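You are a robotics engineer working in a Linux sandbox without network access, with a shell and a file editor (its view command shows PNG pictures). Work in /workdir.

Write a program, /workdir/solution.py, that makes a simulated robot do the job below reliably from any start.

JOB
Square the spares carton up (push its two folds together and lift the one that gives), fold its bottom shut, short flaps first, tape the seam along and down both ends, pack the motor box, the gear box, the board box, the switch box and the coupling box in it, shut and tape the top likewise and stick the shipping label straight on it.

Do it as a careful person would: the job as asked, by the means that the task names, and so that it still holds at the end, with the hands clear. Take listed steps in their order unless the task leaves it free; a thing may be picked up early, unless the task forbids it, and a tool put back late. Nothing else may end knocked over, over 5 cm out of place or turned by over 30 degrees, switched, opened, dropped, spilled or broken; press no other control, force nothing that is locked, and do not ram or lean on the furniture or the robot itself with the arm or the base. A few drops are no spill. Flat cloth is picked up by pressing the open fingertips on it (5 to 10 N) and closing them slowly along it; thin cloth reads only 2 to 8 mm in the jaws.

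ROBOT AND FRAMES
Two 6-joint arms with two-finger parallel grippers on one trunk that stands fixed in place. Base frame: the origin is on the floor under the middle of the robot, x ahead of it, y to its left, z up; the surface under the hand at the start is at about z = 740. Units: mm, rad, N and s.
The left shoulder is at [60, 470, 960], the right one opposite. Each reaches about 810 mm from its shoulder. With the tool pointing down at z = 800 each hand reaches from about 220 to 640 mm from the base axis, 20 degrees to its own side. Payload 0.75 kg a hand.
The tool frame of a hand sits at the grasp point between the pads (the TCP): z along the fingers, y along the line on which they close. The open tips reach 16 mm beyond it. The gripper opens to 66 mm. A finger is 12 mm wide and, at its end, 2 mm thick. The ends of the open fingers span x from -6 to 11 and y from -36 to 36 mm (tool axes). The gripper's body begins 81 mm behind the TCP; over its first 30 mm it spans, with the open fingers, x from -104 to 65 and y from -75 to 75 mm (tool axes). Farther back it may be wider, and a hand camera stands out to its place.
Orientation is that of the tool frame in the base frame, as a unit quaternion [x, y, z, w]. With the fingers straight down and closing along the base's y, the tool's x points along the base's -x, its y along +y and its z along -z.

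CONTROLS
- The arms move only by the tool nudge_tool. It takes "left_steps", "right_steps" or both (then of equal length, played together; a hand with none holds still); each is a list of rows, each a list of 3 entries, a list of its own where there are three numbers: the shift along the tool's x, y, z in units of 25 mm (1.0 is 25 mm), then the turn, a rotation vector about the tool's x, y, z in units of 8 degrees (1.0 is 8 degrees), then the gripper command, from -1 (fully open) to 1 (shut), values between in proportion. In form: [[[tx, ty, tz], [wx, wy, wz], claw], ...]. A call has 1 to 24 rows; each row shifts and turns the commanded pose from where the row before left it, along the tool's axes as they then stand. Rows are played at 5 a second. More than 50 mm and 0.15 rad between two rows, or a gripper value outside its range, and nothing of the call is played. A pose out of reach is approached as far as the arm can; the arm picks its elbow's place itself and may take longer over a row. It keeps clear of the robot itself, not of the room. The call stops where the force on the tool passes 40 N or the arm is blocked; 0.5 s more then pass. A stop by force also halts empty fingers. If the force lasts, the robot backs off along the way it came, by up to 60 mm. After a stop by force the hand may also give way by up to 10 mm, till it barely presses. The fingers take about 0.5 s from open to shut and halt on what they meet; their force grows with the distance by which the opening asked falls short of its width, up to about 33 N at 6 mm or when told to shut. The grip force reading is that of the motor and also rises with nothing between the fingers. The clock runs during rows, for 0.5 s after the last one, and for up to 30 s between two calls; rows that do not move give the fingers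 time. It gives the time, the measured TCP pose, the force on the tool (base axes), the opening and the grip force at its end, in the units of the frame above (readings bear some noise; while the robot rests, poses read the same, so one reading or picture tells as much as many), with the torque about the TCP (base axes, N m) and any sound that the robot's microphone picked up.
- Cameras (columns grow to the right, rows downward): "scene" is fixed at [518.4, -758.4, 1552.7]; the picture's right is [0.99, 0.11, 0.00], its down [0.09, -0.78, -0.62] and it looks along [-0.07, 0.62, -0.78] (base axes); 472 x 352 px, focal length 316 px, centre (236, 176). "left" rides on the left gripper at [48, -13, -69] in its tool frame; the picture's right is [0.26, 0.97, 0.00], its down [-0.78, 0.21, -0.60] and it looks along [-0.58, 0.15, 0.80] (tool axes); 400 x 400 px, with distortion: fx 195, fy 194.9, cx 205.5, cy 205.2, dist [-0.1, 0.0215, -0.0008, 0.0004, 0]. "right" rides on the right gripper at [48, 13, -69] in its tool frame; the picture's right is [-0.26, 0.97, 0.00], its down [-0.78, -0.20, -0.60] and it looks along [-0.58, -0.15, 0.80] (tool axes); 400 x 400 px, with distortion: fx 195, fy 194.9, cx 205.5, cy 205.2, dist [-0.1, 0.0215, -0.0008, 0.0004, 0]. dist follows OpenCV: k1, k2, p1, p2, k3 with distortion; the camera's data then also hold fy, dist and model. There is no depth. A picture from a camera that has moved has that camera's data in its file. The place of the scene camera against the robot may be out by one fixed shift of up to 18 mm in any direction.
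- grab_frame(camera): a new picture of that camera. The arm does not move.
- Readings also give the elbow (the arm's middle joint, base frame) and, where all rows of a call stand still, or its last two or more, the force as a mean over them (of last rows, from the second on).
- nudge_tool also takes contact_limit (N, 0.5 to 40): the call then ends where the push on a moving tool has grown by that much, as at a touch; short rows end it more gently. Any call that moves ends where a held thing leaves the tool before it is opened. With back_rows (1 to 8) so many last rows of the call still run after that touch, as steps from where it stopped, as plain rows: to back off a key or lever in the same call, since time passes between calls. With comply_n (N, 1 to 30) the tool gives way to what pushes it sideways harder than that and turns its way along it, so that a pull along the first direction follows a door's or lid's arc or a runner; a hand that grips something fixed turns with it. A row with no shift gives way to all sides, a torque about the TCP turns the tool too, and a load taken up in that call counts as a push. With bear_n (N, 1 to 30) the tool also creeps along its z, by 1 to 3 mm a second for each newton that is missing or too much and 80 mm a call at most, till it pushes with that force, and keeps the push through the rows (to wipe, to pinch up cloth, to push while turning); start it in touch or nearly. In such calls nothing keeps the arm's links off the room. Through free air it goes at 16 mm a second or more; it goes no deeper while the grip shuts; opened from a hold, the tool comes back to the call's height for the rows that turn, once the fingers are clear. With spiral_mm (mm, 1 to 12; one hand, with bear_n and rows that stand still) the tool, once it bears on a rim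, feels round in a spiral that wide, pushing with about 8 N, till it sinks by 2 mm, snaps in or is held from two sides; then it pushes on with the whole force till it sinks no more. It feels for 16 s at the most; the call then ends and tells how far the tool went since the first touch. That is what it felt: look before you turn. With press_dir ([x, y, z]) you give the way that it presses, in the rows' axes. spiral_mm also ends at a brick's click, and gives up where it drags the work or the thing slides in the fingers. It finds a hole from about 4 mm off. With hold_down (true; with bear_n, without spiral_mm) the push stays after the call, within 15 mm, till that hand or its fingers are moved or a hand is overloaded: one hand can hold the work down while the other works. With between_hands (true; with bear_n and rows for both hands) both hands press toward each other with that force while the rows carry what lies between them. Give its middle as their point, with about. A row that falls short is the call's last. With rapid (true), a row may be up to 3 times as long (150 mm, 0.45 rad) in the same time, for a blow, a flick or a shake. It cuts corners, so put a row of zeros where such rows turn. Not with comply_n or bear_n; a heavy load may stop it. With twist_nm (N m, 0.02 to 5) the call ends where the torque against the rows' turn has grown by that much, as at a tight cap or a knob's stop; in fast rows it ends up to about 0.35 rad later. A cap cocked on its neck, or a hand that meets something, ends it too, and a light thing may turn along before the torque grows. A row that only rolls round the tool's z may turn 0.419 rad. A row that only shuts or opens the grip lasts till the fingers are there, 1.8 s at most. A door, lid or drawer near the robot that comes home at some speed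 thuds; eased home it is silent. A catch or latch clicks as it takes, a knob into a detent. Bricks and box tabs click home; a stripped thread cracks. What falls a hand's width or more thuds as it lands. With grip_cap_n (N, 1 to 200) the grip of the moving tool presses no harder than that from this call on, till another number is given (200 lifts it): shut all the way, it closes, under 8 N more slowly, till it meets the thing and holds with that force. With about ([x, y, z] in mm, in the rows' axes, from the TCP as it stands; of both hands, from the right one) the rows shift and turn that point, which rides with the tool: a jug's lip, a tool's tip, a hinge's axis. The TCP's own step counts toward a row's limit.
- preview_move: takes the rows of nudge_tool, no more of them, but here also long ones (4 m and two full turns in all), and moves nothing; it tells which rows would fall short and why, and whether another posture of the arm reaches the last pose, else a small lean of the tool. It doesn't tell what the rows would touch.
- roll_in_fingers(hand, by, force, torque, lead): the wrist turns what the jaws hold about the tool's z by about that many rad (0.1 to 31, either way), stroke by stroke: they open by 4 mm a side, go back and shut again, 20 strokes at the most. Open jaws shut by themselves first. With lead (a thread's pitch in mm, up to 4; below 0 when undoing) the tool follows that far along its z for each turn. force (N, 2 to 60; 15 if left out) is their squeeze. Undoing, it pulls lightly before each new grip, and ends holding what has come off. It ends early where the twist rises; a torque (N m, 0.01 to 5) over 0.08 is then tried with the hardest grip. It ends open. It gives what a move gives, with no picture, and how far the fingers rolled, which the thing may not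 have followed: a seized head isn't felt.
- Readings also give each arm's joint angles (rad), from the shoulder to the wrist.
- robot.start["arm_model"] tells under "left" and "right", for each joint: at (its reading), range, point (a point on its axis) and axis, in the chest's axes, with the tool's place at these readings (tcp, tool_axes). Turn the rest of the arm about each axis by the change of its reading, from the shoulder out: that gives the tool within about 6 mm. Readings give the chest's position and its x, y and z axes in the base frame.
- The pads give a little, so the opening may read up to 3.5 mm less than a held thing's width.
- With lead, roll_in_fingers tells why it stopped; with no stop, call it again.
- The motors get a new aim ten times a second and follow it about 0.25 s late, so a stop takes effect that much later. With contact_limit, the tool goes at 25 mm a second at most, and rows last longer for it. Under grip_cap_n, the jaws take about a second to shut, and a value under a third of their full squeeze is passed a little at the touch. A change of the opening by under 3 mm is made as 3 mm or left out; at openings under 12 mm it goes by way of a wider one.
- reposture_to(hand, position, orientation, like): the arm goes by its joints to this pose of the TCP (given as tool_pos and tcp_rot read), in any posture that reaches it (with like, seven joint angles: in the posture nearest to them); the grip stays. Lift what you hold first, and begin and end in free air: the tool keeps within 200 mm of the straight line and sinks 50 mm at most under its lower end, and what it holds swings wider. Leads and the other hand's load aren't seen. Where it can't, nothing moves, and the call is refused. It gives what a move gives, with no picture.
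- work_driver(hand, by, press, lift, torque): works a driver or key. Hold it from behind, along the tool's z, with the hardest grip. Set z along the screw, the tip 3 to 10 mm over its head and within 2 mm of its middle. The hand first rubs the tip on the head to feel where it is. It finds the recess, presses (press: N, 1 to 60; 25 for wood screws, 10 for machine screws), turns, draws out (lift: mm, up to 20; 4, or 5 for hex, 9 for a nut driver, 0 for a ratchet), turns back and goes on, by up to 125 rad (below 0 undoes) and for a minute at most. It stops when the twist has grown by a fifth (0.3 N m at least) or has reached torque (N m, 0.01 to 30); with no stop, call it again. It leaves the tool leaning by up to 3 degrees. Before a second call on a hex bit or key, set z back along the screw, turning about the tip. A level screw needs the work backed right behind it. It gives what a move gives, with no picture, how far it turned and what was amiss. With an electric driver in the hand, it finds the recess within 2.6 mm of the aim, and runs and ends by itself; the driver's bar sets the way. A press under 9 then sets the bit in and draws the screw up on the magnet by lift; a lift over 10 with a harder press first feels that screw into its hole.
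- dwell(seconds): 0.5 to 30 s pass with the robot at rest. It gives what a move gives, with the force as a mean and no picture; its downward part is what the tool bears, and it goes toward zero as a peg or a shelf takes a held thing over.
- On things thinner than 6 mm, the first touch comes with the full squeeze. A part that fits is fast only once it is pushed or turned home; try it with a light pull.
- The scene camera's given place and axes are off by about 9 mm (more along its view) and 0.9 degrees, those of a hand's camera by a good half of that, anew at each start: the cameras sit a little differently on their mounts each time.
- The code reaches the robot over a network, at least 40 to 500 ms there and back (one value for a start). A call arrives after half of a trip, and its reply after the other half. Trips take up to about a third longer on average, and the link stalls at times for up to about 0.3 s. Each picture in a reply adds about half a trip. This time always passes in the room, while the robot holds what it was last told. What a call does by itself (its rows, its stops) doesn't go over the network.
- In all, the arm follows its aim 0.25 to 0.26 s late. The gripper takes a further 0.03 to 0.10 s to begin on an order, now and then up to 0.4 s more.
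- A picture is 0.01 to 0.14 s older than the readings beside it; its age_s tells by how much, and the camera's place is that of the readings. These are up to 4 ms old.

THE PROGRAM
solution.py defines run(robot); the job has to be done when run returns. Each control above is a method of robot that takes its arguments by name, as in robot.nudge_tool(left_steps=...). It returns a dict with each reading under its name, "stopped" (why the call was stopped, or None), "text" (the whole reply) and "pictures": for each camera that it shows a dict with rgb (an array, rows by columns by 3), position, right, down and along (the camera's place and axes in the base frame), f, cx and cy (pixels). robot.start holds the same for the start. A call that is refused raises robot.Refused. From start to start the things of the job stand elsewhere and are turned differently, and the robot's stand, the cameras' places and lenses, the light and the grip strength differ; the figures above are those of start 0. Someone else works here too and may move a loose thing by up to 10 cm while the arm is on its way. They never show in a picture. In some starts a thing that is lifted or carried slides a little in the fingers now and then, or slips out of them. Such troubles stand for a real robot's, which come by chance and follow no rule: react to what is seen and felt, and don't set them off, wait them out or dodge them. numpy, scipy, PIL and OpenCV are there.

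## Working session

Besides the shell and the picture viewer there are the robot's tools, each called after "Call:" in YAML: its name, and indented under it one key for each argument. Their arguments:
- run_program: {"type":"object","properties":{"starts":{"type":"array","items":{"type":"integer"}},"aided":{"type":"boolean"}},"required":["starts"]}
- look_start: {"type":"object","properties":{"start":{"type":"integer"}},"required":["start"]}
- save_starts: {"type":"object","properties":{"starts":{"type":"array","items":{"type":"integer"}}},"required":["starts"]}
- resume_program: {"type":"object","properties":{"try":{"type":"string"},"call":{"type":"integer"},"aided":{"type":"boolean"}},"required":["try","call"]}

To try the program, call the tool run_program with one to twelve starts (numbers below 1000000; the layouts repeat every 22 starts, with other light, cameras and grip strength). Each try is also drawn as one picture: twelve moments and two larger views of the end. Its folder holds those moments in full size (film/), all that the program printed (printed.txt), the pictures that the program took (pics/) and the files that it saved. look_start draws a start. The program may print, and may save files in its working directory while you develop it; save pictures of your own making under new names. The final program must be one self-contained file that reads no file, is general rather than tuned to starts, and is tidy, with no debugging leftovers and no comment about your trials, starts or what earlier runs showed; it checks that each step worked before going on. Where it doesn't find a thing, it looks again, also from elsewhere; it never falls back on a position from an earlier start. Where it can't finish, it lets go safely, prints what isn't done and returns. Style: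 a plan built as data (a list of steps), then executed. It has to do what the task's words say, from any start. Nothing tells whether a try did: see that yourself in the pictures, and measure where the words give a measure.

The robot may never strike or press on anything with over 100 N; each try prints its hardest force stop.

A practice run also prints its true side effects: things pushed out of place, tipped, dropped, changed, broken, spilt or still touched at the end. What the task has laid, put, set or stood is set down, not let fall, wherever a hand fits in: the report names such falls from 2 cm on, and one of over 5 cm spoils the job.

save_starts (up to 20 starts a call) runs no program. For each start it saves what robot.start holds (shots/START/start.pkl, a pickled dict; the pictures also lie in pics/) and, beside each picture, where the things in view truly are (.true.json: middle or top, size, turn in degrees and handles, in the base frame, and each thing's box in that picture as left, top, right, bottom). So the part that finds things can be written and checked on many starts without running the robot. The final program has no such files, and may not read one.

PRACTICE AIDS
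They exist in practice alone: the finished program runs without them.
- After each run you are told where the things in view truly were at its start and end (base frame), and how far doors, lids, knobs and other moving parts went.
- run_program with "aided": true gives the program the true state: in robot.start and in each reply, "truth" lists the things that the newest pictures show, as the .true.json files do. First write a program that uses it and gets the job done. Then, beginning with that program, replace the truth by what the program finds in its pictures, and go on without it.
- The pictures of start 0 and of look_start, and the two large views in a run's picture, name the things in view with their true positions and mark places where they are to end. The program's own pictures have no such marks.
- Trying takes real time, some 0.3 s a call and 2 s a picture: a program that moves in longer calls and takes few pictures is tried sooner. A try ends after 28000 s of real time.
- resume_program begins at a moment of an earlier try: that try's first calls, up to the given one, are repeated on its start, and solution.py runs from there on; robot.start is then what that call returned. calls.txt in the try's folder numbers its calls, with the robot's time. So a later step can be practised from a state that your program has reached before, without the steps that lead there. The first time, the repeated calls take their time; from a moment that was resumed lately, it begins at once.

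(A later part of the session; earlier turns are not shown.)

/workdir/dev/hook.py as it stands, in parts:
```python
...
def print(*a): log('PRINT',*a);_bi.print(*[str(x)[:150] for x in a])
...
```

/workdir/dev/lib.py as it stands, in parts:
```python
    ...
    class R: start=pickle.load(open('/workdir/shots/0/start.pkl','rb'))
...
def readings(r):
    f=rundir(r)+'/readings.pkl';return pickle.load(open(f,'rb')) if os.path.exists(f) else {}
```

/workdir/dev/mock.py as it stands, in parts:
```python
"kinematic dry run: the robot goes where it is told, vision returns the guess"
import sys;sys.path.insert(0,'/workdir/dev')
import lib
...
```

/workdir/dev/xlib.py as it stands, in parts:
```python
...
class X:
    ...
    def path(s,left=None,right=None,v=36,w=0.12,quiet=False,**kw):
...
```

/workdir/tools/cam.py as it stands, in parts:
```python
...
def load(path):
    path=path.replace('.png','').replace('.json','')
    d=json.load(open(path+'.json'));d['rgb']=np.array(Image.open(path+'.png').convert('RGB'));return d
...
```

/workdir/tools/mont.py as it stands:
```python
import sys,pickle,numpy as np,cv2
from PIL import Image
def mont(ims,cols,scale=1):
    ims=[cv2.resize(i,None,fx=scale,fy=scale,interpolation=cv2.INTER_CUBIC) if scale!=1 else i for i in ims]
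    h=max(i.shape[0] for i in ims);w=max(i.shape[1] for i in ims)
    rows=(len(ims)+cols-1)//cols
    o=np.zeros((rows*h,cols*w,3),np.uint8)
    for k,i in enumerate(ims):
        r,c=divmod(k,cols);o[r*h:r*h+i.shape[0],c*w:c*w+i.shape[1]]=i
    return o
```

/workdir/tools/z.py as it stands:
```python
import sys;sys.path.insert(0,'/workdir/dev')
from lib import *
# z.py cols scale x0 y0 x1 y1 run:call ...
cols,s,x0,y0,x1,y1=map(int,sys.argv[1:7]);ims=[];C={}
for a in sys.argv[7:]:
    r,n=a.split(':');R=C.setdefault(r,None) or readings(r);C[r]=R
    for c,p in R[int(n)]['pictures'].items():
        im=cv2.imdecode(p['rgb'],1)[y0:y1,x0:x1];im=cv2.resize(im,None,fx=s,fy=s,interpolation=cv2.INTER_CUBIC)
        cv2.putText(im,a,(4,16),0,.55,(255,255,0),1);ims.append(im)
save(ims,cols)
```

View /workdir/v/a.png

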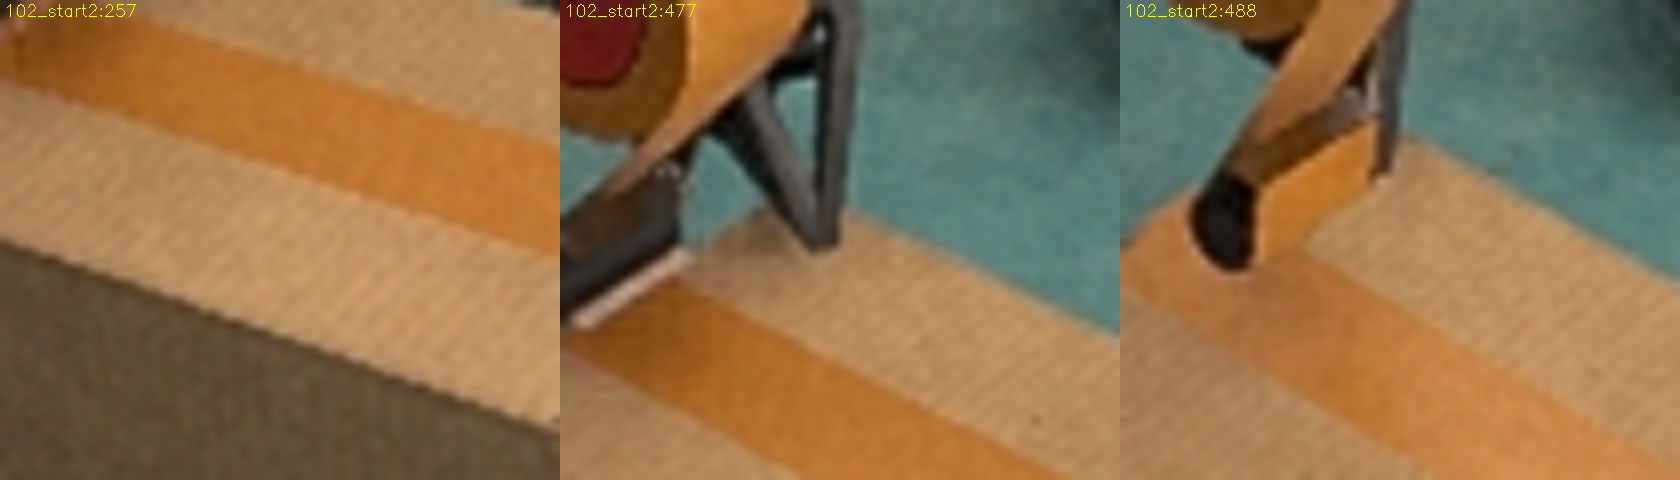

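```bash
cd /workdir && nproc; for s in 3 5; do echo "=== $s"; awk '/== fold the top shut/{f=1} f' runs/102_start$s/log.txt | cut -c1-300 | head -24; done; echo == 11;  awk '/== fold the bottom shut/{f=1} f' runs/102_start11/log.txt | cut -c1-300 | head -50
```

```text
2
=== 3
== fold the top shut () call 429 t925
  #430 see [ 454.4 -189.6  125.4   90. ] -> [ 453.3 -190.5  124.1   90. ] front [ 381.2 -239.3  791.5] | truth  [520, -138, 792] y-56.0 t90; backB 90; backT 5; backW 92; frontB 90; leftW 88; rightB 90; rightW 88
  #435 see [ 453.3 -190.5  124.1   90. ] -> [ 453.6 -191.1  124.1   90.1] front [ 381.6 -239.9  791.5] | truth  [520, -138, 792] y-56.0 t90; backT 5; backW 92; frontB 90; leftB 90; leftW 88; rightB 90; rightW 88
#436 t942 pinch_flap:1821 fold_right_flap:1984 | l lag(1,1,2) r0 g65.8 F(0,0,0) est(2,-2,-1) rd16
#437 t944 grip:1153 pinch_flap:1822 | l lag(-1,-2,3) r0 g2.3 F(0,0,0) est(2,-2,-1) rd13
#438 t945 fold_right_flap:1985 | l lag(-1,-2,4) r1 g2.3 F(0,0,-6) est(3,-3,-7) rd15
#439 t946 pinch_flap:1821 fold_right_flap:1986 | r lag(0,-2,-1) r1 g66.1 F(0,0,0) est(3,2,0) rd10
#440 t948 grip:1153 pinch_flap:1822 | r lag(1,1,0) r1 g2.6 F(0,0,0) est(1,0,1) rd10
#441 t949 fold_right_flap:1987 | r lag(0,2,-1) r1 g2.6 F(0,0,-7) est(3,1,-6) rd14
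#442 t953 fold_right_flap:1988 | r lag(29,-46,25) r6 g29.9 F(0,0,-7) est(-19,5,-6) rd38
#443 STOP ['fold_right_flap:1990'] stopped in row 4 (right hand): the force on the tool passed its limit at 40 N (t [4.  2.8 1.4]
PRINT trouble in "fold the top shut": stopped in row 4 (right hand): the force on the tool passed its limit at 40 N (the readings are from after the stop); the commanded pose is now the measured one
#444 t957 back_off:2585 | l lag(3,0,31) r4 g30.2 F(0,0,0) est(3,-5,-9) rd15
#446 t963 back_off:2585 | r lag(0,2,10) r1 g29.9 F(0,0,0) est(-1,-1,-4) rd10
   cpu 1 site [ 454.5 -188.4  125.9]
MARK 448
    snap 449:  [521, -139, 792] y-56.0 t90
PRINT not done: fold the top shut; take the tape gun; tape the top; put the tape gun back; lay the label on; press the label down
=== 5
== fold the top shut () call 409 t769
  #410 see [ 461.8 -200.2  122.9   90. ] -> [ 459.5 -201.3  120.8   90. ] front [ 384.8 -245.8  791.5] | truth  [534, -155, 792] y-58.0 t90; backB 90; backT 4; backW 92; frontB 90; rightB 90; rightW 88
  #414 see [ 459.5 -201.3  120.8   90. ] -> [ 460.4 -196.9  119.1   89.9] front [ 384.4 -239.2  791.5] | truth  [534, -155, 792] y-58.0 t90; backT 4; backW 92; frontB 90; leftB 90; leftW 88; rightB 90; rightW 88
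#415 t781 pinch_flap:1821 fold_right_flap:1984 | l lag(-3,-1,1) r0 g66.1 F(0,0,0) est(1,-1,-1) rd17
#416 t782 grip:1153 pinch_flap:1822 | l lag(-4,-4,0) r1 g2.5 F(0,0,0) est(1,0,0) rd13
#417 t783 fold_right_flap:1985 | l lag(-5,-4,0) r1 g2.5 F(0,0,-6) est(2,-1,-6) rd9
#418 t785 pinch_flap:1821 fold_right_flap:1986 | r lag(-4,2,-2) r1 g66.1 F(0,0,0) est(1,0,-1) rd10
#419 t786 grip:1153 pinch_flap:1822 | r lag(-2,1,-1) r0 g2.9 F(0,0,0) est(0,0,0) rd9
#420 t787 fold_right_flap:1987 | r lag(-2,2,-2) r1 g2.9 F(0,0,-7) est(1,0,-7) rd13
#421 STOP ['fold_right_flap:1988'] stopped in row 15 (right hand): the force on the tool passed its limit at 40 N ( [-1.2 -1.8  3. ]
PRINT trouble in "fold the top shut": stopped in row 15 (right hand): the force on the tool passed its limit at 40 N (the readings are from after the stop); the commanded pose is now the measured one
#422 t793 back_off:2585 | l lag(0,-3,30) r3 g30.4 F(0,0,0) est(3,-2,-9) rd15
#424 t799 back_off:2585 | r lag(0,2,11) r2 g29.7 F(0,0,0) est(-1,-1,-4) rd10
   cpu 1 site [ 456.7 -200.7  123.8]
MARK 426
    snap 427:  [534, -155, 792] y-59.0 t90; backB 90; backT 4; backW 92; rightB 90; rightW 88
PRINT not done: fold the top shut; take the tape gun; tape the top; put the tape gun back; lay the label on; press the label down
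== 11
== fold the bottom shut () call 181 t331
  #182 see [ 427.5 -137.7  128.7   52.1] -> [ 427.5 -137.7  128.8   52.1] front [ 340.9 -140.2  877.5] | truth  [338, -141, 876] y-52.0 t90; backW 128; frontT 2; leftW 52; rightW 52
  #185 see [ 427.5 -137.7  128.8   52.1] -> [ 427.4 -137.7  128.8   51.9] front [ 340.8 -140.   877.5] | truth  [338, -141, 876] y-52.0 t90; backW 128; leftW 52; rightW 52
#186 t337 pinch_flap:1821 fold_right_flap:1984 | l lag(-4,-1,-3) r1 g65.9 F(0,0,0) est(2,-1,0) rd17
#187 t338 grip:1153 pinch_flap:1822 | l lag(-4,-2,-2) r1 g2.6 F(0,0,0) est(3,-3,1) rd11
#188 t339 fold_right_flap:1985 | l lag(-3,-1,-2) r1 g2.6 F(0,0,-6) est(3,-3,-5) rd10
#189 t340 pinch_flap:1821 fold_right_flap:1986 | r lag(-4,1,0) r1 g65.9 F(0,0,0) est(3,0,-2) rd13
#190 t342 grip:1153 pinch_flap:1822 | r lag(-2,-1,-1) r0 g2.6 F(0,0,0) est(1,0,-1) rd8
#191 t347 fold_right_flap:1987 | r lag(0,-4,-1) r1 g2.6 F(0,0,0) est(-1,0,0) rd15
#192 t350 fold_right_flap:1987 | r lag(-1,-5,2) r2 g6.7 F(0,0,-7) est(1,2,-9) rd14
#193 t354 fold_right_flap:1988 | r lag(8,-14,-1) r2 g4.4 F(0,0,-7) est(-8,0,-7) rd16
#194 t359 fold_right_flap:1990 | r lag(-5,-5,-14) r2 g35.1 F(0,-1,-4) est(0,0,0) rd7
#195 t361 fold_right_flap:1990 | r lag(-6,0,-11) r2 g35.1 F(0,0,-3) est(1,0,0) rd5
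#196 t362 fold_right_flap:1994 | r lag(-3,2,-2) r0 g35.1 F(0,0,0) est(0,-1,-1) rd5
#198 t368 pinch_flap:1821 fold_right_flap:1997 | r lag(-1,1,-1) r0 g65.9 F(0,0,0) est(0,-1,1) rd8
#199 t369 grip:1153 pinch_flap:1822 | r lag(-3,4,-1) r1 g3.0 F(0,0,0) est(0,-2,1) rd2
#200 t370 fold_right_flap:1998 | r lag(-2,4,0) r1 g3.0 F(0,0,-8) est(-1,-2,-8) rd14
   cpu 1 site [ 448.2 -189.7  128.4]
MARK 200
    snap 201:  [388, -262, 878] y-48.0 t90; backB -3; backW 87; frontB -2; frontT 5; leftB -8; leftW 93; rightB 126; rightW 93
== fold the bottom shut () call 201 t370
#202 t372 let_go:2003 | l lag(-1,0,-2) r1 g43.7 F(0,0,0) est(1,-1,1) rd15
#203 t374 fold_left_flap:2009 | l lag(-2,0,-2) r1 g65.9 F(0,0,0) est(1,0,0) rd3
#204 t379 fold_left_flap:2010 | l lag(-4,-3,13) r1 g65.9 F(0,0,-4) est(5,-6,-8) rd15
   cpu 0 site [ 448.2 -189.7  128.4]
MARK 204
    snap 205:  [388, -266, 876] y-49.0 t90; backB -3; frontT 6; leftB 52; leftW 87; rightB 76; rightW 87
== fold the bottom shut () call 205 t379
#206 t380 let_go:2003 | r lag(-1,1,-2) r0 g65.9 F(0,0,0) est(-1,-1,1) rd12
#208 t385 fold_back_flap:2020 | r lag(-3,-2,-10) r1 g37.4 F(0,0,-6) est(0,0,0) rd14
#209 t391 fold_back_flap:2021 | l lag(1,3,1) r1 g46.6 F(-5,-4,-10) est(-3,-6,-10) rd15
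#210 t396 fold_back_flap:2021 | l lag(14,16,-6) r3 g12.6 F(0,0,-6) est(4,-12,-7) rd31
#211 t398 fold_back_flap:2021 | l lag(18,18,-1) r2 g3.7 F(0,0,-13) est(4,-13,-15) rd20
#212 t400 fold_back_flap:2027 | r lag(-2,1,1) r0 g59.9 F(0,0,0) est(0,0,0) rd7
  #213 see [ 446.1 -190.   128.8   90. ] -> [ 443.6 -249.1  130.5   90.4] front [ 377.4 -305.6  877.5] | truth  [372, -301, 879] y-48.0 t91; backB -9; backT -8; backW 93; leftB 37; leftW 87; rightB 76; rightW 87
   cpu 0 site [ 448.2 -189.7  128.4]
MARK 213
    snap 214:  [372, -301, 879] y-48.0 t91; backB -9; backT -8; backW 93; leftB 37; leftW 87; rightB 76; rightW 87
== fold the bottom shut () call 214 t400
#216 STOP ['fold_front_flap:2034'] stopped in row 4 (right hand): the force on the tool passed its limit at 40 N (t [-2.9 -3.  -4.3]
PRINT trouble in "fold the bottom shut": stopped in row 4 (right hand): the force on the tool passed its limit at 40 N (the readings are from after the stop); the commanded pose is now the measured one
#217 t406 back_off:2585 | l lag(3,1,17) r3 g29.6 F(0,0,0) est(-1,1,-6) rd19
#218 STOP ['travel:1235', 'rest:1302', 'back_off:2587'] stopped in row 7 (left hand): the force on the tool passed its limit at 40 N (th [-7.2  4.8 -5.6]
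PRINT the left hand could not back off: stopped in row 7 (left hand): the force on the tool passed its limit at 40 N (the readings are from after the stop); the commanded pose is now the measured one
   cpu 0 site [ 448.2 -189.7  128.4]
MARK 220
    snap 221:  [354, -102, 901] y-24.0 t62; backB -8; backW 96; frontB -16; leftB 3; leftW 84; rightB 60
PRINT not done: fold the bottom shut; take the tape gun; tape the bottom; put the tape gun back; choose a site for packing; turn the carton over; pack the motor box; pack the gear box; pack the board box; pack the switch box; pack the coupling box; fold the top shut; tape the top; lay the label on; 
```

```bash
cd /workdir && for s in 0 2 3 5 7 10 11; do echo "=== $s"; awk '/== fold the (top|bottom) shut/{f=1} /== take the tape/{f=0} f' runs/102_start$s/log.txt | grep -E "fold_right_flap:(1987|1988)|fold_left_flap:2010|snap| see " | sed -e 's/| truth.*//' | cut -c1-170; done
```

```text
=== 0
  #172 see [ 431.2 -138.2  135.6   47.6] -> [ 431.1 -138.3  135.6   47.6] front [ 344.8 -144.4  877.5] 
  #175 see [ 431.1 -138.3  135.6   47.6] -> [ 431.2 -137.8  135.5   48. ] front [ 345.  -144.4  877.5] 
#181 t415 fold_right_flap:1987 | r lag(2,2,2) r1 g2.5 F(0,0,0) est(-1,-1,0) rd20
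#182 t419 fold_right_flap:1987 | r lag(2,2,1) r0 g2.5 F(0,0,-7) est(1,0,-6) rd14
#183 t423 fold_right_flap:1988 | r lag(2,5,-4) r1 g2.5 F(0,0,-7) est(-2,-1,-3) rd12
    snap 191:  [392, -253, 876] y-44.0 t90; backW 92; rightB 72; rightW 88
#194 t450 fold_left_flap:2010 | l lag(-2,-4,21) r2 g65.8 F(0,0,-4) est(5,-6,-10) rd16
    snap 195:  [393, -252, 876] y-44.0 t90; backB -2; backW 93; rightB 72; rightW 87
  #203 see [ 456.5 -193.2  135.5   90. ] -> [ 459.5 -189.1  138.    90. ] front [ 401.3 -253.8  877.5] 
    snap 204:  [396, -251, 876] y-43.0 t90; backB 90; backT 4; frontT -2; leftB 90; rightB 90; rightW 88
  #211 see [ 459.5 -189.1  138.    90. ] -> [ 461.3 -183.7  136.5   90. ] front [ 401.4 -246.9  877.5] 
    snap 212:  [396, -246, 876] y-44.0 t90; backB 90; frontB 90; rightB 90; rightW 88
=== 2
  #169 see [ 429.7 -141.6  129.6   55.3] -> [ 429.7 -141.6  129.6   55.3] front [ 343.4 -150.   877.5] 
  #172 see [ 429.7 -141.6  129.6   55.3] -> [ 429.5 -142.   129.6   55.2] front [ 343.3 -150.5  877.5] 
#178 t338 fold_right_flap:1987 | r lag(1,2,1) r0 g2.5 F(0,0,0) est(0,0,0) rd14
#179 t341 fold_right_flap:1987 | r lag(1,0,1) r0 g2.4 F(0,0,-7) est(0,0,-7) rd12
#180 t344 fold_right_flap:1988 | r lag(0,3,-3) r1 g2.7 F(0,0,-7) est(-2,-1,-5) rd12
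    snap 188:  [378, -234, 876] y-50.0 t90; backW 92; frontT 2; rightB 73; rightW 88
#191 t370 fold_left_flap:2010 | l lag(2,-3,19) r2 g65.9 F(0,0,-4) est(4,-6,-8) rd15
    snap 192:  [379, -234, 876] y-50.0 t90; backB -2; backW 93; rightB 73; rightW 87
  #200 see [ 448.8 -189.1  129.6   90. ] -> [ 446.6 -184.2  131.1   90. ] front [ 381.1 -241.5  877.5] 
    snap 201:  [380, -234, 877] y-48.0 t90; backB 90; rightB 90; rightW 88
  #208 see [ 446.6 -184.2  131.1   90. ] -> [ 454.1 -177.3  130.4   90.1] front [ 387.9 -233.8  877.5] 
    snap 209:  [385, -230, 876] y-49.0 t90; backB 90; frontB 90; frontT 4; rightB 90; rightW 88
  #392 see [ 436.5 -216.3  121.8   90. ] -> [ 437.9 -214.1  120.9   90. ] front [ 363.2 -258.7  791.5] 
  #396 see [ 437.9 -214.1  120.9   90. ] -> [ 438.1 -214.2  121.1   89.9] front [ 363.6 -259.2  791.5] 
#402 t754 fold_right_flap:1987 | r lag(1,0,3) r1 g2.5 F(0,0,-7) est(2,1,-8) rd11
#403 t757 fold_right_flap:1988 | r lag(-2,3,-1) r1 g2.7 F(0,0,-7) est(5,1,-6) rd15
    snap 407:  [510, -164, 792] y-59.0 t90; backB 90; backW 92; frontB 90; leftW 88; rightB 90; rightT 98; rightW 88
#410 t775 fold_left_flap:2010 | l lag(-1,2,-3) r1 g65.9 F(0,0,-4) est(3,-5,-5) rd11
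    snap 411:  [510, -164, 792] y-59.0 t90; backB 90; backW 92; leftB 90; leftT 92; leftW 88; rightB 90; rightT 98; rightW 88
  #417 see [ 438.1 -214.2  121.1   90. ] -> [ 435.  -214.4  122.3   90. ] front [ 361.4 -260.8  791.5] 
    snap 418:  [506, -163, 792] y-58.0 t90; backB 90; backW 92; frontB 90; frontT 90; leftB 90; leftT 90; leftW 88; rightT 90; rightW 88
  #425 see [ 435.  -214.4  122.3   90. ] -> [ 435.  -215.1  122.5   90. ] front [ 361.6 -261.8  791.5] 
    snap 426:  [506, -163, 792] y-58.0 t90; backB 90; backT 90; backW 92; frontB 90; frontT 90; leftB 90; leftT 90; leftW 88; rightT 90; rightW 88
=== 3
  #203 see [ 425.6 -146.   128.4   51.3] -> [ 425.6 -146.   128.4   51.3] front [ 339.  -146.8  877.5] 
  #206 see [ 425.6 -146.   128.4   51.3] -> [ 426.2 -145.7  128.6   52.3] front [ 339.7 -148.2  877.5] 
#212 t466 fold_right_flap:1987 | r lag(0,0,0) r0 g2.6 F(0,0,0) est(0,0,-1) rd16
#213 t470 fold_right_flap:1987 | r lag(-2,-2,-1) r1 g2.9 F(0,0,-7) est(1,1,-7) rd15
#214 t474 fold_right_flap:1988 | r lag(1,-1,-3) r1 g2.6 F(0,0,-7) est(-1,0,-7) rd13
    snap 222:  [379, -254, 876] y-51.0 t90; backW 88; frontT 2; rightB 71; rightW 92
#225 t501 fold_left_flap:2010 | l lag(1,-2,21) r2 g66.1 F(0,0,-4) est(5,-7,-10) rd16
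    snap 226:  [379, -254, 876] y-51.0 t90; backB -4; backW 94; frontT 2; leftB 56; rightB 71; rightW 86
  #234 see [ 444.7 -197.4  128.6   90. ] -> [ 452.8 -202.4  129.2   90. ] front [ 385.5 -257.4  877.5] 
    snap 235:  [383, -252, 877] y-51.0 t90; backB 90; leftB 90; rightW 88
  #242 see [ 452.8 -202.4  129.2   90. ] -> [ 465.2 -191.9  129.4   90. ] front [ 398.  -247.2  877.5] 
    snap 243:  [393, -243, 876] y-51.0 t90; backB 90; frontB 90; frontT 2; leftB 90; rightB 90; rightW 88
  #430 see [ 454.4 -189.6  125.4   90. ] -> [ 453.3 -190.5  124.1   90. ] front [ 381.2 -239.3  791.5] 
  #435 see [ 453.3 -190.5  124.1   90. ] -> [ 453.6 -191.1  124.1   90.1] front [ 381.6 -239.9  791.5] 
#441 t949 fold_right_flap:1987 | r lag(0,2,-1) r1 g2.6 F(0,0,-7) est(3,1,-6) rd14
#442 t953 fold_right_flap:1988 | r lag(29,-46,25) r6 g29.9 F(0,0,-7) est(-19,5,-6) rd38
    snap 449:  [521, -139, 792] y-56.0 t90
=== 5
  #169 see [ 423.  -145.5  128.3   53.7] -> [ 423.  -145.5  128.3   53.7] front [ 336.5 -149.8  877.5] 
  #172 see [ 423.  -145.5  128.3   53.7] -> [ 423.1 -145.6  128.3   53.6] front [ 336.6 -149.6  877.5] 
#178 t338 fold_right_flap:1987 | r lag(1,0,2) r1 g2.5 F(0,0,0) est(0,0,0) rd15
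#179 t341 fold_right_flap:1987 | r lag(1,-1,2) r1 g2.5 F(0,0,-7) est(1,1,-8) rd12
#180 t345 fold_right_flap:1988 | r lag(-1,4,-3) r1 g2.7 F(0,0,-7) est(-1,-1,-5) rd13
    snap 188:  [374, -247, 876] y-51.0 t90; backW 92; leftW 88; rightB 71; rightW 88
#191 t371 fold_left_flap:2010 | l lag(2,-2,20) r2 g65.5 F(0,0,-4) est(3,-5,-10) rd16
    snap 192:  [374, -246, 876] y-51.0 t90; backB -3; backW 93; frontB -2; leftB 63; leftW 87; rightB 71; rightW 87
  #200 see [ 441.3 -195.5  128.3   90. ] -> [ 442.9 -190.5  129.1   90.1] front [ 375.4 -245.3  877.5] 
    snap 201:  [377, -246, 877] y-50.0 t90; backB 90; backT 4; backW 92; leftB 90; leftW 88; rightB 90
  #208 see [ 442.9 -190.5  129.1   90. ] -> [ 453.6 -180.2  129.2   89.9] front [ 386.2 -235.2  877.5] 
    snap 209:  [388, -237, 876] y-50.0 t91; backB 90; backT 12; backW 91; frontB 90; leftB 90; leftW 89
  #410 see [ 461.8 -200.2  122.9   90. ] -> [ 459.5 -201.3  120.8   90. ] front [ 384.8 -245.8  791.5] 
  #414 see [ 459.5 -201.3  120.8   90. ] -> [ 460.4 -196.9  119.1   89.9] front [ 384.4 -239.2  791.5] 
#420 t787 fold_right_flap:1987 | r lag(-2,2,-2) r1 g2.9 F(0,0,-7) est(1,0,-7) rd13
#421 STOP ['fold_right_flap:1988'] stopped in row 15 (right hand): the force on the tool passed its limit at 40 N ( [-1.2 -1.8  3. ]
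    snap 427:  [534, -155, 792] y-59.0 t90; backB 90; backT 4; backW 92; rightB 90; rightW 88
=== 7
  #254 see [ 429.3 -132.4  134.2   50.7] -> [ 429.2 -132.4  134.2   50.6] front [ 343.1 -140.9  877.5] 
  #257 see [ 429.2 -132.4  134.2   50.6] -> [ 429.2 -132.2  134.3   50.6] front [ 343.1 -140.9  877.5] 
#263 t608 fold_right_flap:1987 | r lag(2,-1,3) r1 g2.6 F(0,0,0) est(2,1,0) rd18
#264 t612 fold_right_flap:1987 | r lag(1,-2,3) r0 g2.3 F(0,0,-7) est(2,1,-8) rd13
#265 t616 fold_right_flap:1988 | r lag(0,3,-2) r1 g2.6 F(0,0,-7) est(-1,-1,-5) rd12
    snap 273:  [394, -240, 876] y-45.0 t90; leftW 88; rightB 71; rightW 88
#276 t645 fold_left_flap:2010 | l lag(-1,-3,20) r2 g66.0 F(0,0,-4) est(4,-4,-10) rd15
    snap 277:  [393, -240, 876] y-45.0 t90; backB -3; backW 93; frontT 2; leftB 62; leftW 87; rightB 71; rightW 87
  #285 see [ 453.  -184.3  134.3   90. ] -> [ 453.6 -178.5  135.1   90. ] front [ 392.2 -240.1  877.5] 
    snap 286:  [397, -239, 877] y-44.0 t90; backB 90; backW 92; frontT -2; leftB 90; leftW 88; rightB 90; rightW 88
  #293 see [ 453.6 -178.5  135.1   90. ] -> [ 457.4 -174.7  134.6   90. ] front [ 395.4 -235.8  877.5] 
    snap 294:  [402, -235, 876] y-44.0 t90; backB 90; backW 92; frontB 90; frontT 2; leftB 90; leftW 88
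=== 10
  #187 see [ 423.1 -144.2  128.1   55.7] -> [ 423.1 -144.1  128.1   55.8] front [ 336.7 -151.1  877.5] 
  #193 see [ 423.1 -144.1  128.1   55.8] -> [ 423.6 -145.5  129.7   51.9] front [ 337.1 -149.3  877.5] 
#199 t444 fold_right_flap:1987 | r lag(-1,8,3) r1 g2.7 F(0,0,0) est(-1,-2,0) rd15
#200 t448 fold_right_flap:1987 | r lag(0,4,3) r1 g2.4 F(0,0,-7) est(1,0,-7) rd13
#201 t452 fold_right_flap:1988 | r lag(-1,8,-1) r1 g2.7 F(0,0,-7) est(2,-1,-5) rd11
    snap 209:  [378, -249, 876] y-50.0 t90; backW 92; leftW 88; rightB 73; rightW 88
#212 t480 fold_left_flap:2010 | l lag(-1,-3,17) r1 g65.9 F(0,0,-4) est(6,-8,-9) rd15
    snap 213:  [379, -248, 876] y-50.0 t90; backB -2; backW 93; leftB 64; leftW 87; rightB 73; rightW 87
  #221 see [ 443.2 -197.4  129.7   90. ] -> [ 440.6 -188.8  131.6   90. ] front [ 375.5 -246.5  877.5] 
    snap 222:  [382, -249, 877] y-48.0 t90; backB 90; backT 2; backW 92; leftB 90; leftW 88; rightB 90; rightW 88
  #229 see [ 440.6 -188.8  131.6   90. ] -> [ 447.  -183.6  131.2   90. ] front [ 381.6 -240.9  877.5] 
    snap 230:  [388, -244, 876] y-48.0 t90; backB 90; backW 92; frontB 90; leftB 90; leftW 88; rightB 90; rightW 88
  #420 see [ 444.9 -206.   122.5   90. ] -> [ 445.4 -205.9  122.8   90. ] front [ 372.2 -253.   791.5] 
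  #424 see [ 445.4 -205.9  122.8   90. ] -> [ 445.5 -205.1  122.6   90. ] front [ 372.2 -252.   791.5] 
#430 t969 fold_right_flap:1987 | r lag(4,2,0) r1 g2.4 F(0,0,-7) est(1,0,-5) rd14
#431 t973 fold_right_flap:1988 | r lag(3,3,-2) r1 g2.7 F(0,0,-7) est(-5,-2,-4) rd14
    snap 435:  [523, -164, 792] y-59.0 t90; backB 90; backW 92; frontB 90; rightB 90; rightT 98; rightW 88
#438 t992 fold_left_flap:2010 | l lag(0,0,1) r1 g65.6 F(0,0,-4) est(2,-3,-5) rd14
    snap 439:  [523, -165, 792] y-59.0 t90; backB 90; backW 92; frontB 90; leftT 83; leftW 88; rightB 90; rightT 99; rightW 88
  #445 see [ 445.5 -205.1  122.6   90. ] -> [ 443.4 -207.8  123.9   90. ] front [ 371.2 -256.3  791.5] 
    snap 446:  [519, -164, 792] y-57.0 t90; backB 90; backW 92; frontB 90; frontT 90; leftT 90; leftW 88; rightB 90; rightT 90; rightW 88
  #453 see [ 443.4 -207.8  123.9   90. ] -> [ 440.9 -209.9  123.4   90. ] front [ 368.3 -257.8  791.5] 
    snap 454:  [519, -164, 792] y-57.0 t90; backB 90; backT 90; backW 92; frontB 90; frontT 90; leftT 90; leftW 88; rightB 90; rightT 90; rightW 88
=== 11
  #182 see [ 427.5 -137.7  128.7   52.1] -> [ 427.5 -137.7  128.8   52.1] front [ 340.9 -140.2  877.5] 
  #185 see [ 427.5 -137.7  128.8   52.1] -> [ 427.4 -137.7  128.8   51.9] front [ 340.8 -140.   877.5] 
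#191 t347 fold_right_flap:1987 | r lag(0,-4,-1) r1 g2.6 F(0,0,0) est(-1,0,0) rd15
#192 t350 fold_right_flap:1987 | r lag(-1,-5,2) r2 g6.7 F(0,0,-7) est(1,2,-9) rd14
#193 t354 fold_right_flap:1988 | r lag(8,-14,-1) r2 g4.4 F(0,0,-7) est(-8,0,-7) rd16
    snap 201:  [388, -262, 878] y-48.0 t90; backB -3; backW 87; frontB -2; frontT 5; leftB -8; leftW 93; rightB 126; rightW 93
#204 t379 fold_left_flap:2010 | l lag(-4,-3,13) r1 g65.9 F(0,0,-4) est(5,-6,-8) rd15
    snap 205:  [388, -266, 876] y-49.0 t90; backB -3; frontT 6; leftB 52; leftW 87; rightB 76; rightW 87
  #213 see [ 446.1 -190.   128.8   90. ] -> [ 443.6 -249.1  130.5   90.4] front [ 377.4 -305.6  877.5] 
    snap 214:  [372, -301, 879] y-48.0 t91; backB -9; backT -8; backW 93; leftB 37; leftW 87; rightB 76; rightW 87
    snap 221:  [354, -102, 901] y-24.0 t62; backB -8; backW 96; frontB -16; leftB 3; leftW 84; rightB 60
```

```bash
cd /workdir && python tools/z.py 3 3 100 20 320 220 102_start5:188 102_start5:192 102_start5:201 102_start11:201 102_start11:205 102_start11:214
```

```text
(no output)
```

View /workdir/v/a.png

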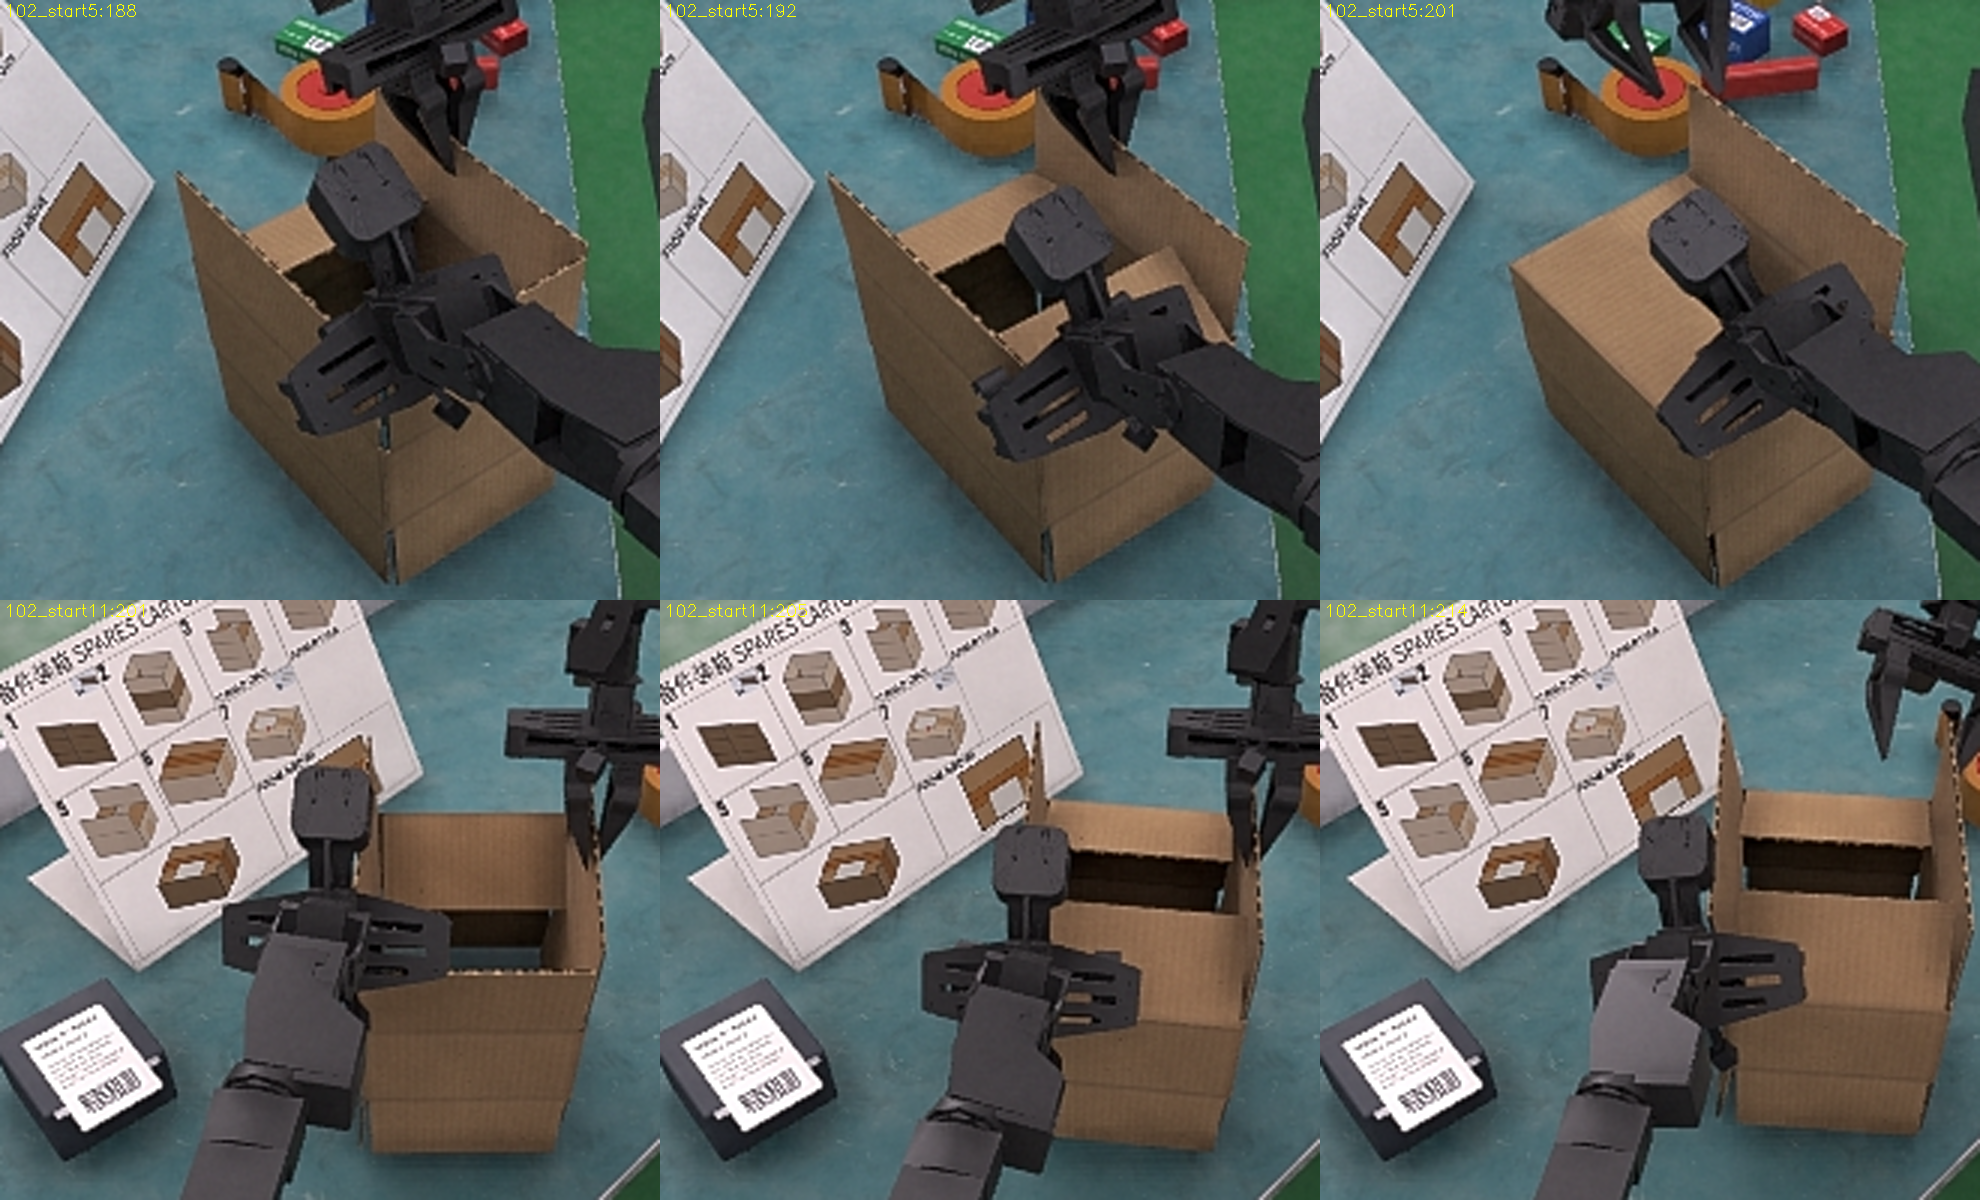

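```bash
cd /workdir && python - <<'E'
import sys;sys.path.insert(0,'/workdir/dev')
from lib import *
np.set_printoptions(precision=3)
for r,ns in(('102_start5',(189,190,191,196,197)),('102_start2',(409,410))):
  M=pickle.load(open(f'runs/{r}/moves.pkl','rb'));R=readings(r)
  for m in M:
    if m['n'] in ns and m['hand']=='left':
        print(r,m['n'],m['where'][0],len(m['cmds']),'cmd',m['cmds'][-1],'\n   cmd-after',m['cmds'][-1]-m['after'],'felt',m['felt'],R[m['n']]['left_torque'],'aim-after',m['aim']-m['offset']-m['after'])
        print('   ',R[m['n']]['text'][:150].replace('\n',' | '))
E
```

```text
102_start5 189 let_go:2003 6 cmd [-0.916  0.338  1.341 -0.039  0.518 -0.124] 
   cmd-after [-0.007 -0.037  0.001 -0.004 -0.002  0.005] felt [9.0, -12.8, 1.2] [0.06, 0.03, 0.09] aim-after [-0.002 -0.003  0.004 -0.006  0.     0.01 ]
    time: 364.3 | left_tool_pos: [437.4, -20.9, 1050.6] | left_tcp_rot: [0.332, 0.836, -0.23, 0.372] | left_contact_force: [9.0, -12.8, 1.2] | left_torque: [0.06,
102_start5 190 fold_left_flap:2009 5 cmd [-0.959  0.338  1.518  0.072  0.408 -0.262] 
   cmd-after [ 0.006 -0.006 -0.007  0.002 -0.006 -0.   ] felt [0.8, -0.7, 3.7] [0.12, 0.03, -0.06] aim-after [ 0.007  0.003 -0.005 -0.    -0.003  0.005]
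    time: 366.0 | left_tool_pos: [403.9, -15.8, 1004.1] | left_tcp_rot: [0.334, 0.845, -0.219, 0.356] | left_contact_force: [0.8, -0.7, 3.7] | left_torque: [0.12,
102_start5 191 fold_left_flap:2010 22 cmd [-0.94   0.652  1.173  0.032  0.449 -0.215] 
   cmd-after [0.002 0.001 0.016 0.004 0.014 0.003] felt [6.0, -8.8, 12.3] [-0.14, 0.29, -0.05] aim-after [-0.001  0.021  0.01   0.003  0.001  0.008]
    time: 371.1 | left_tool_pos: [459.5, -76.7, 968.3] | left_tcp_rot: [0.327, 0.839, -0.23, 0.37] | left_contact_force: [6.0, -8.8, 12.3] | left_torque: [-0.14, 
102_start5 196 fold_back_flap:2021 24 cmd [-1.204  0.78   0.986  0.674  0.829 -0.487] 
   cmd-after [-0.05   0.002  0.012 -0.04   0.    -0.004] felt [10.1, -7.7, 11.0] [0.38, -0.36, 0.09] aim-after [-0.002  0.001 -0.003 -0.006  0.009 -0.009]
    time: 384.0 | left_tool_pos: [415.9, -95.3, 944.0] | left_tcp_rot: [0.443, 0.799, 0.023, 0.406] | left_contact_force: [10.1, -7.7, 11.0] | left_torque: [0.38,
102_start5 197 fold_back_flap:2021 24 cmd [-0.969  0.727  1.039 -0.209  0.608 -0.141] 
   cmd-after [ 0.001  0.018 -0.013 -0.005  0.009  0.   ] felt [-8.9, 13.8, 10.0] [0.11, -0.13, -0.05] aim-after [ 0.002  0.003 -0.007 -0.005 -0.013 -0.003]
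    time: 389.4 | left_tool_pos: [423.2, -101.2, 953.0] | left_tcp_rot: [0.319, 0.864, -0.273, 0.277] | left_contact_force: [-8.9, 13.8, 10.0] | left_torque: [0.1
102_start2 409 fold_left_flap:2009 5 cmd [-0.94   0.523  1.529 -0.313  0.237  0.34 ] 
   cmd-after [-0.006 -0.008 -0.014 -0.013 -0.016  0.015] felt [-6.2, 8.3, 2.4] [0.15, 0.16, 0.0] aim-after [-0.001  0.002 -0.002 -0.011 -0.012  0.01 ]
    time: 769.8 | left_tool_pos: [412.4, -31.2, 909.7] | left_tcp_rot: [0.439, 0.803, -0.205, 0.347] | left_contact_force: [-6.2, 8.3, 2.4] | left_torque: [0.15, 
102_start2 410 fold_left_flap:2010 22 cmd [-0.95   0.868  1.105 -0.197  0.344  0.215] 
   cmd-after [-0.004 -0.013  0.009 -0.017 -0.005  0.028] felt [5.8, -8.6, 3.5] [-0.03, 0.22, 0.06] aim-after [-0.    -0.001  0.003 -0.015 -0.018  0.023]
    time: 774.8 | left_tool_pos: [454.2, -97.1, 849.9] | left_tcp_rot: [0.435, 0.807, -0.204, 0.343] | left_contact_force: [5.8, -8.6, 3.5] | left_torque: [-0.03,
```

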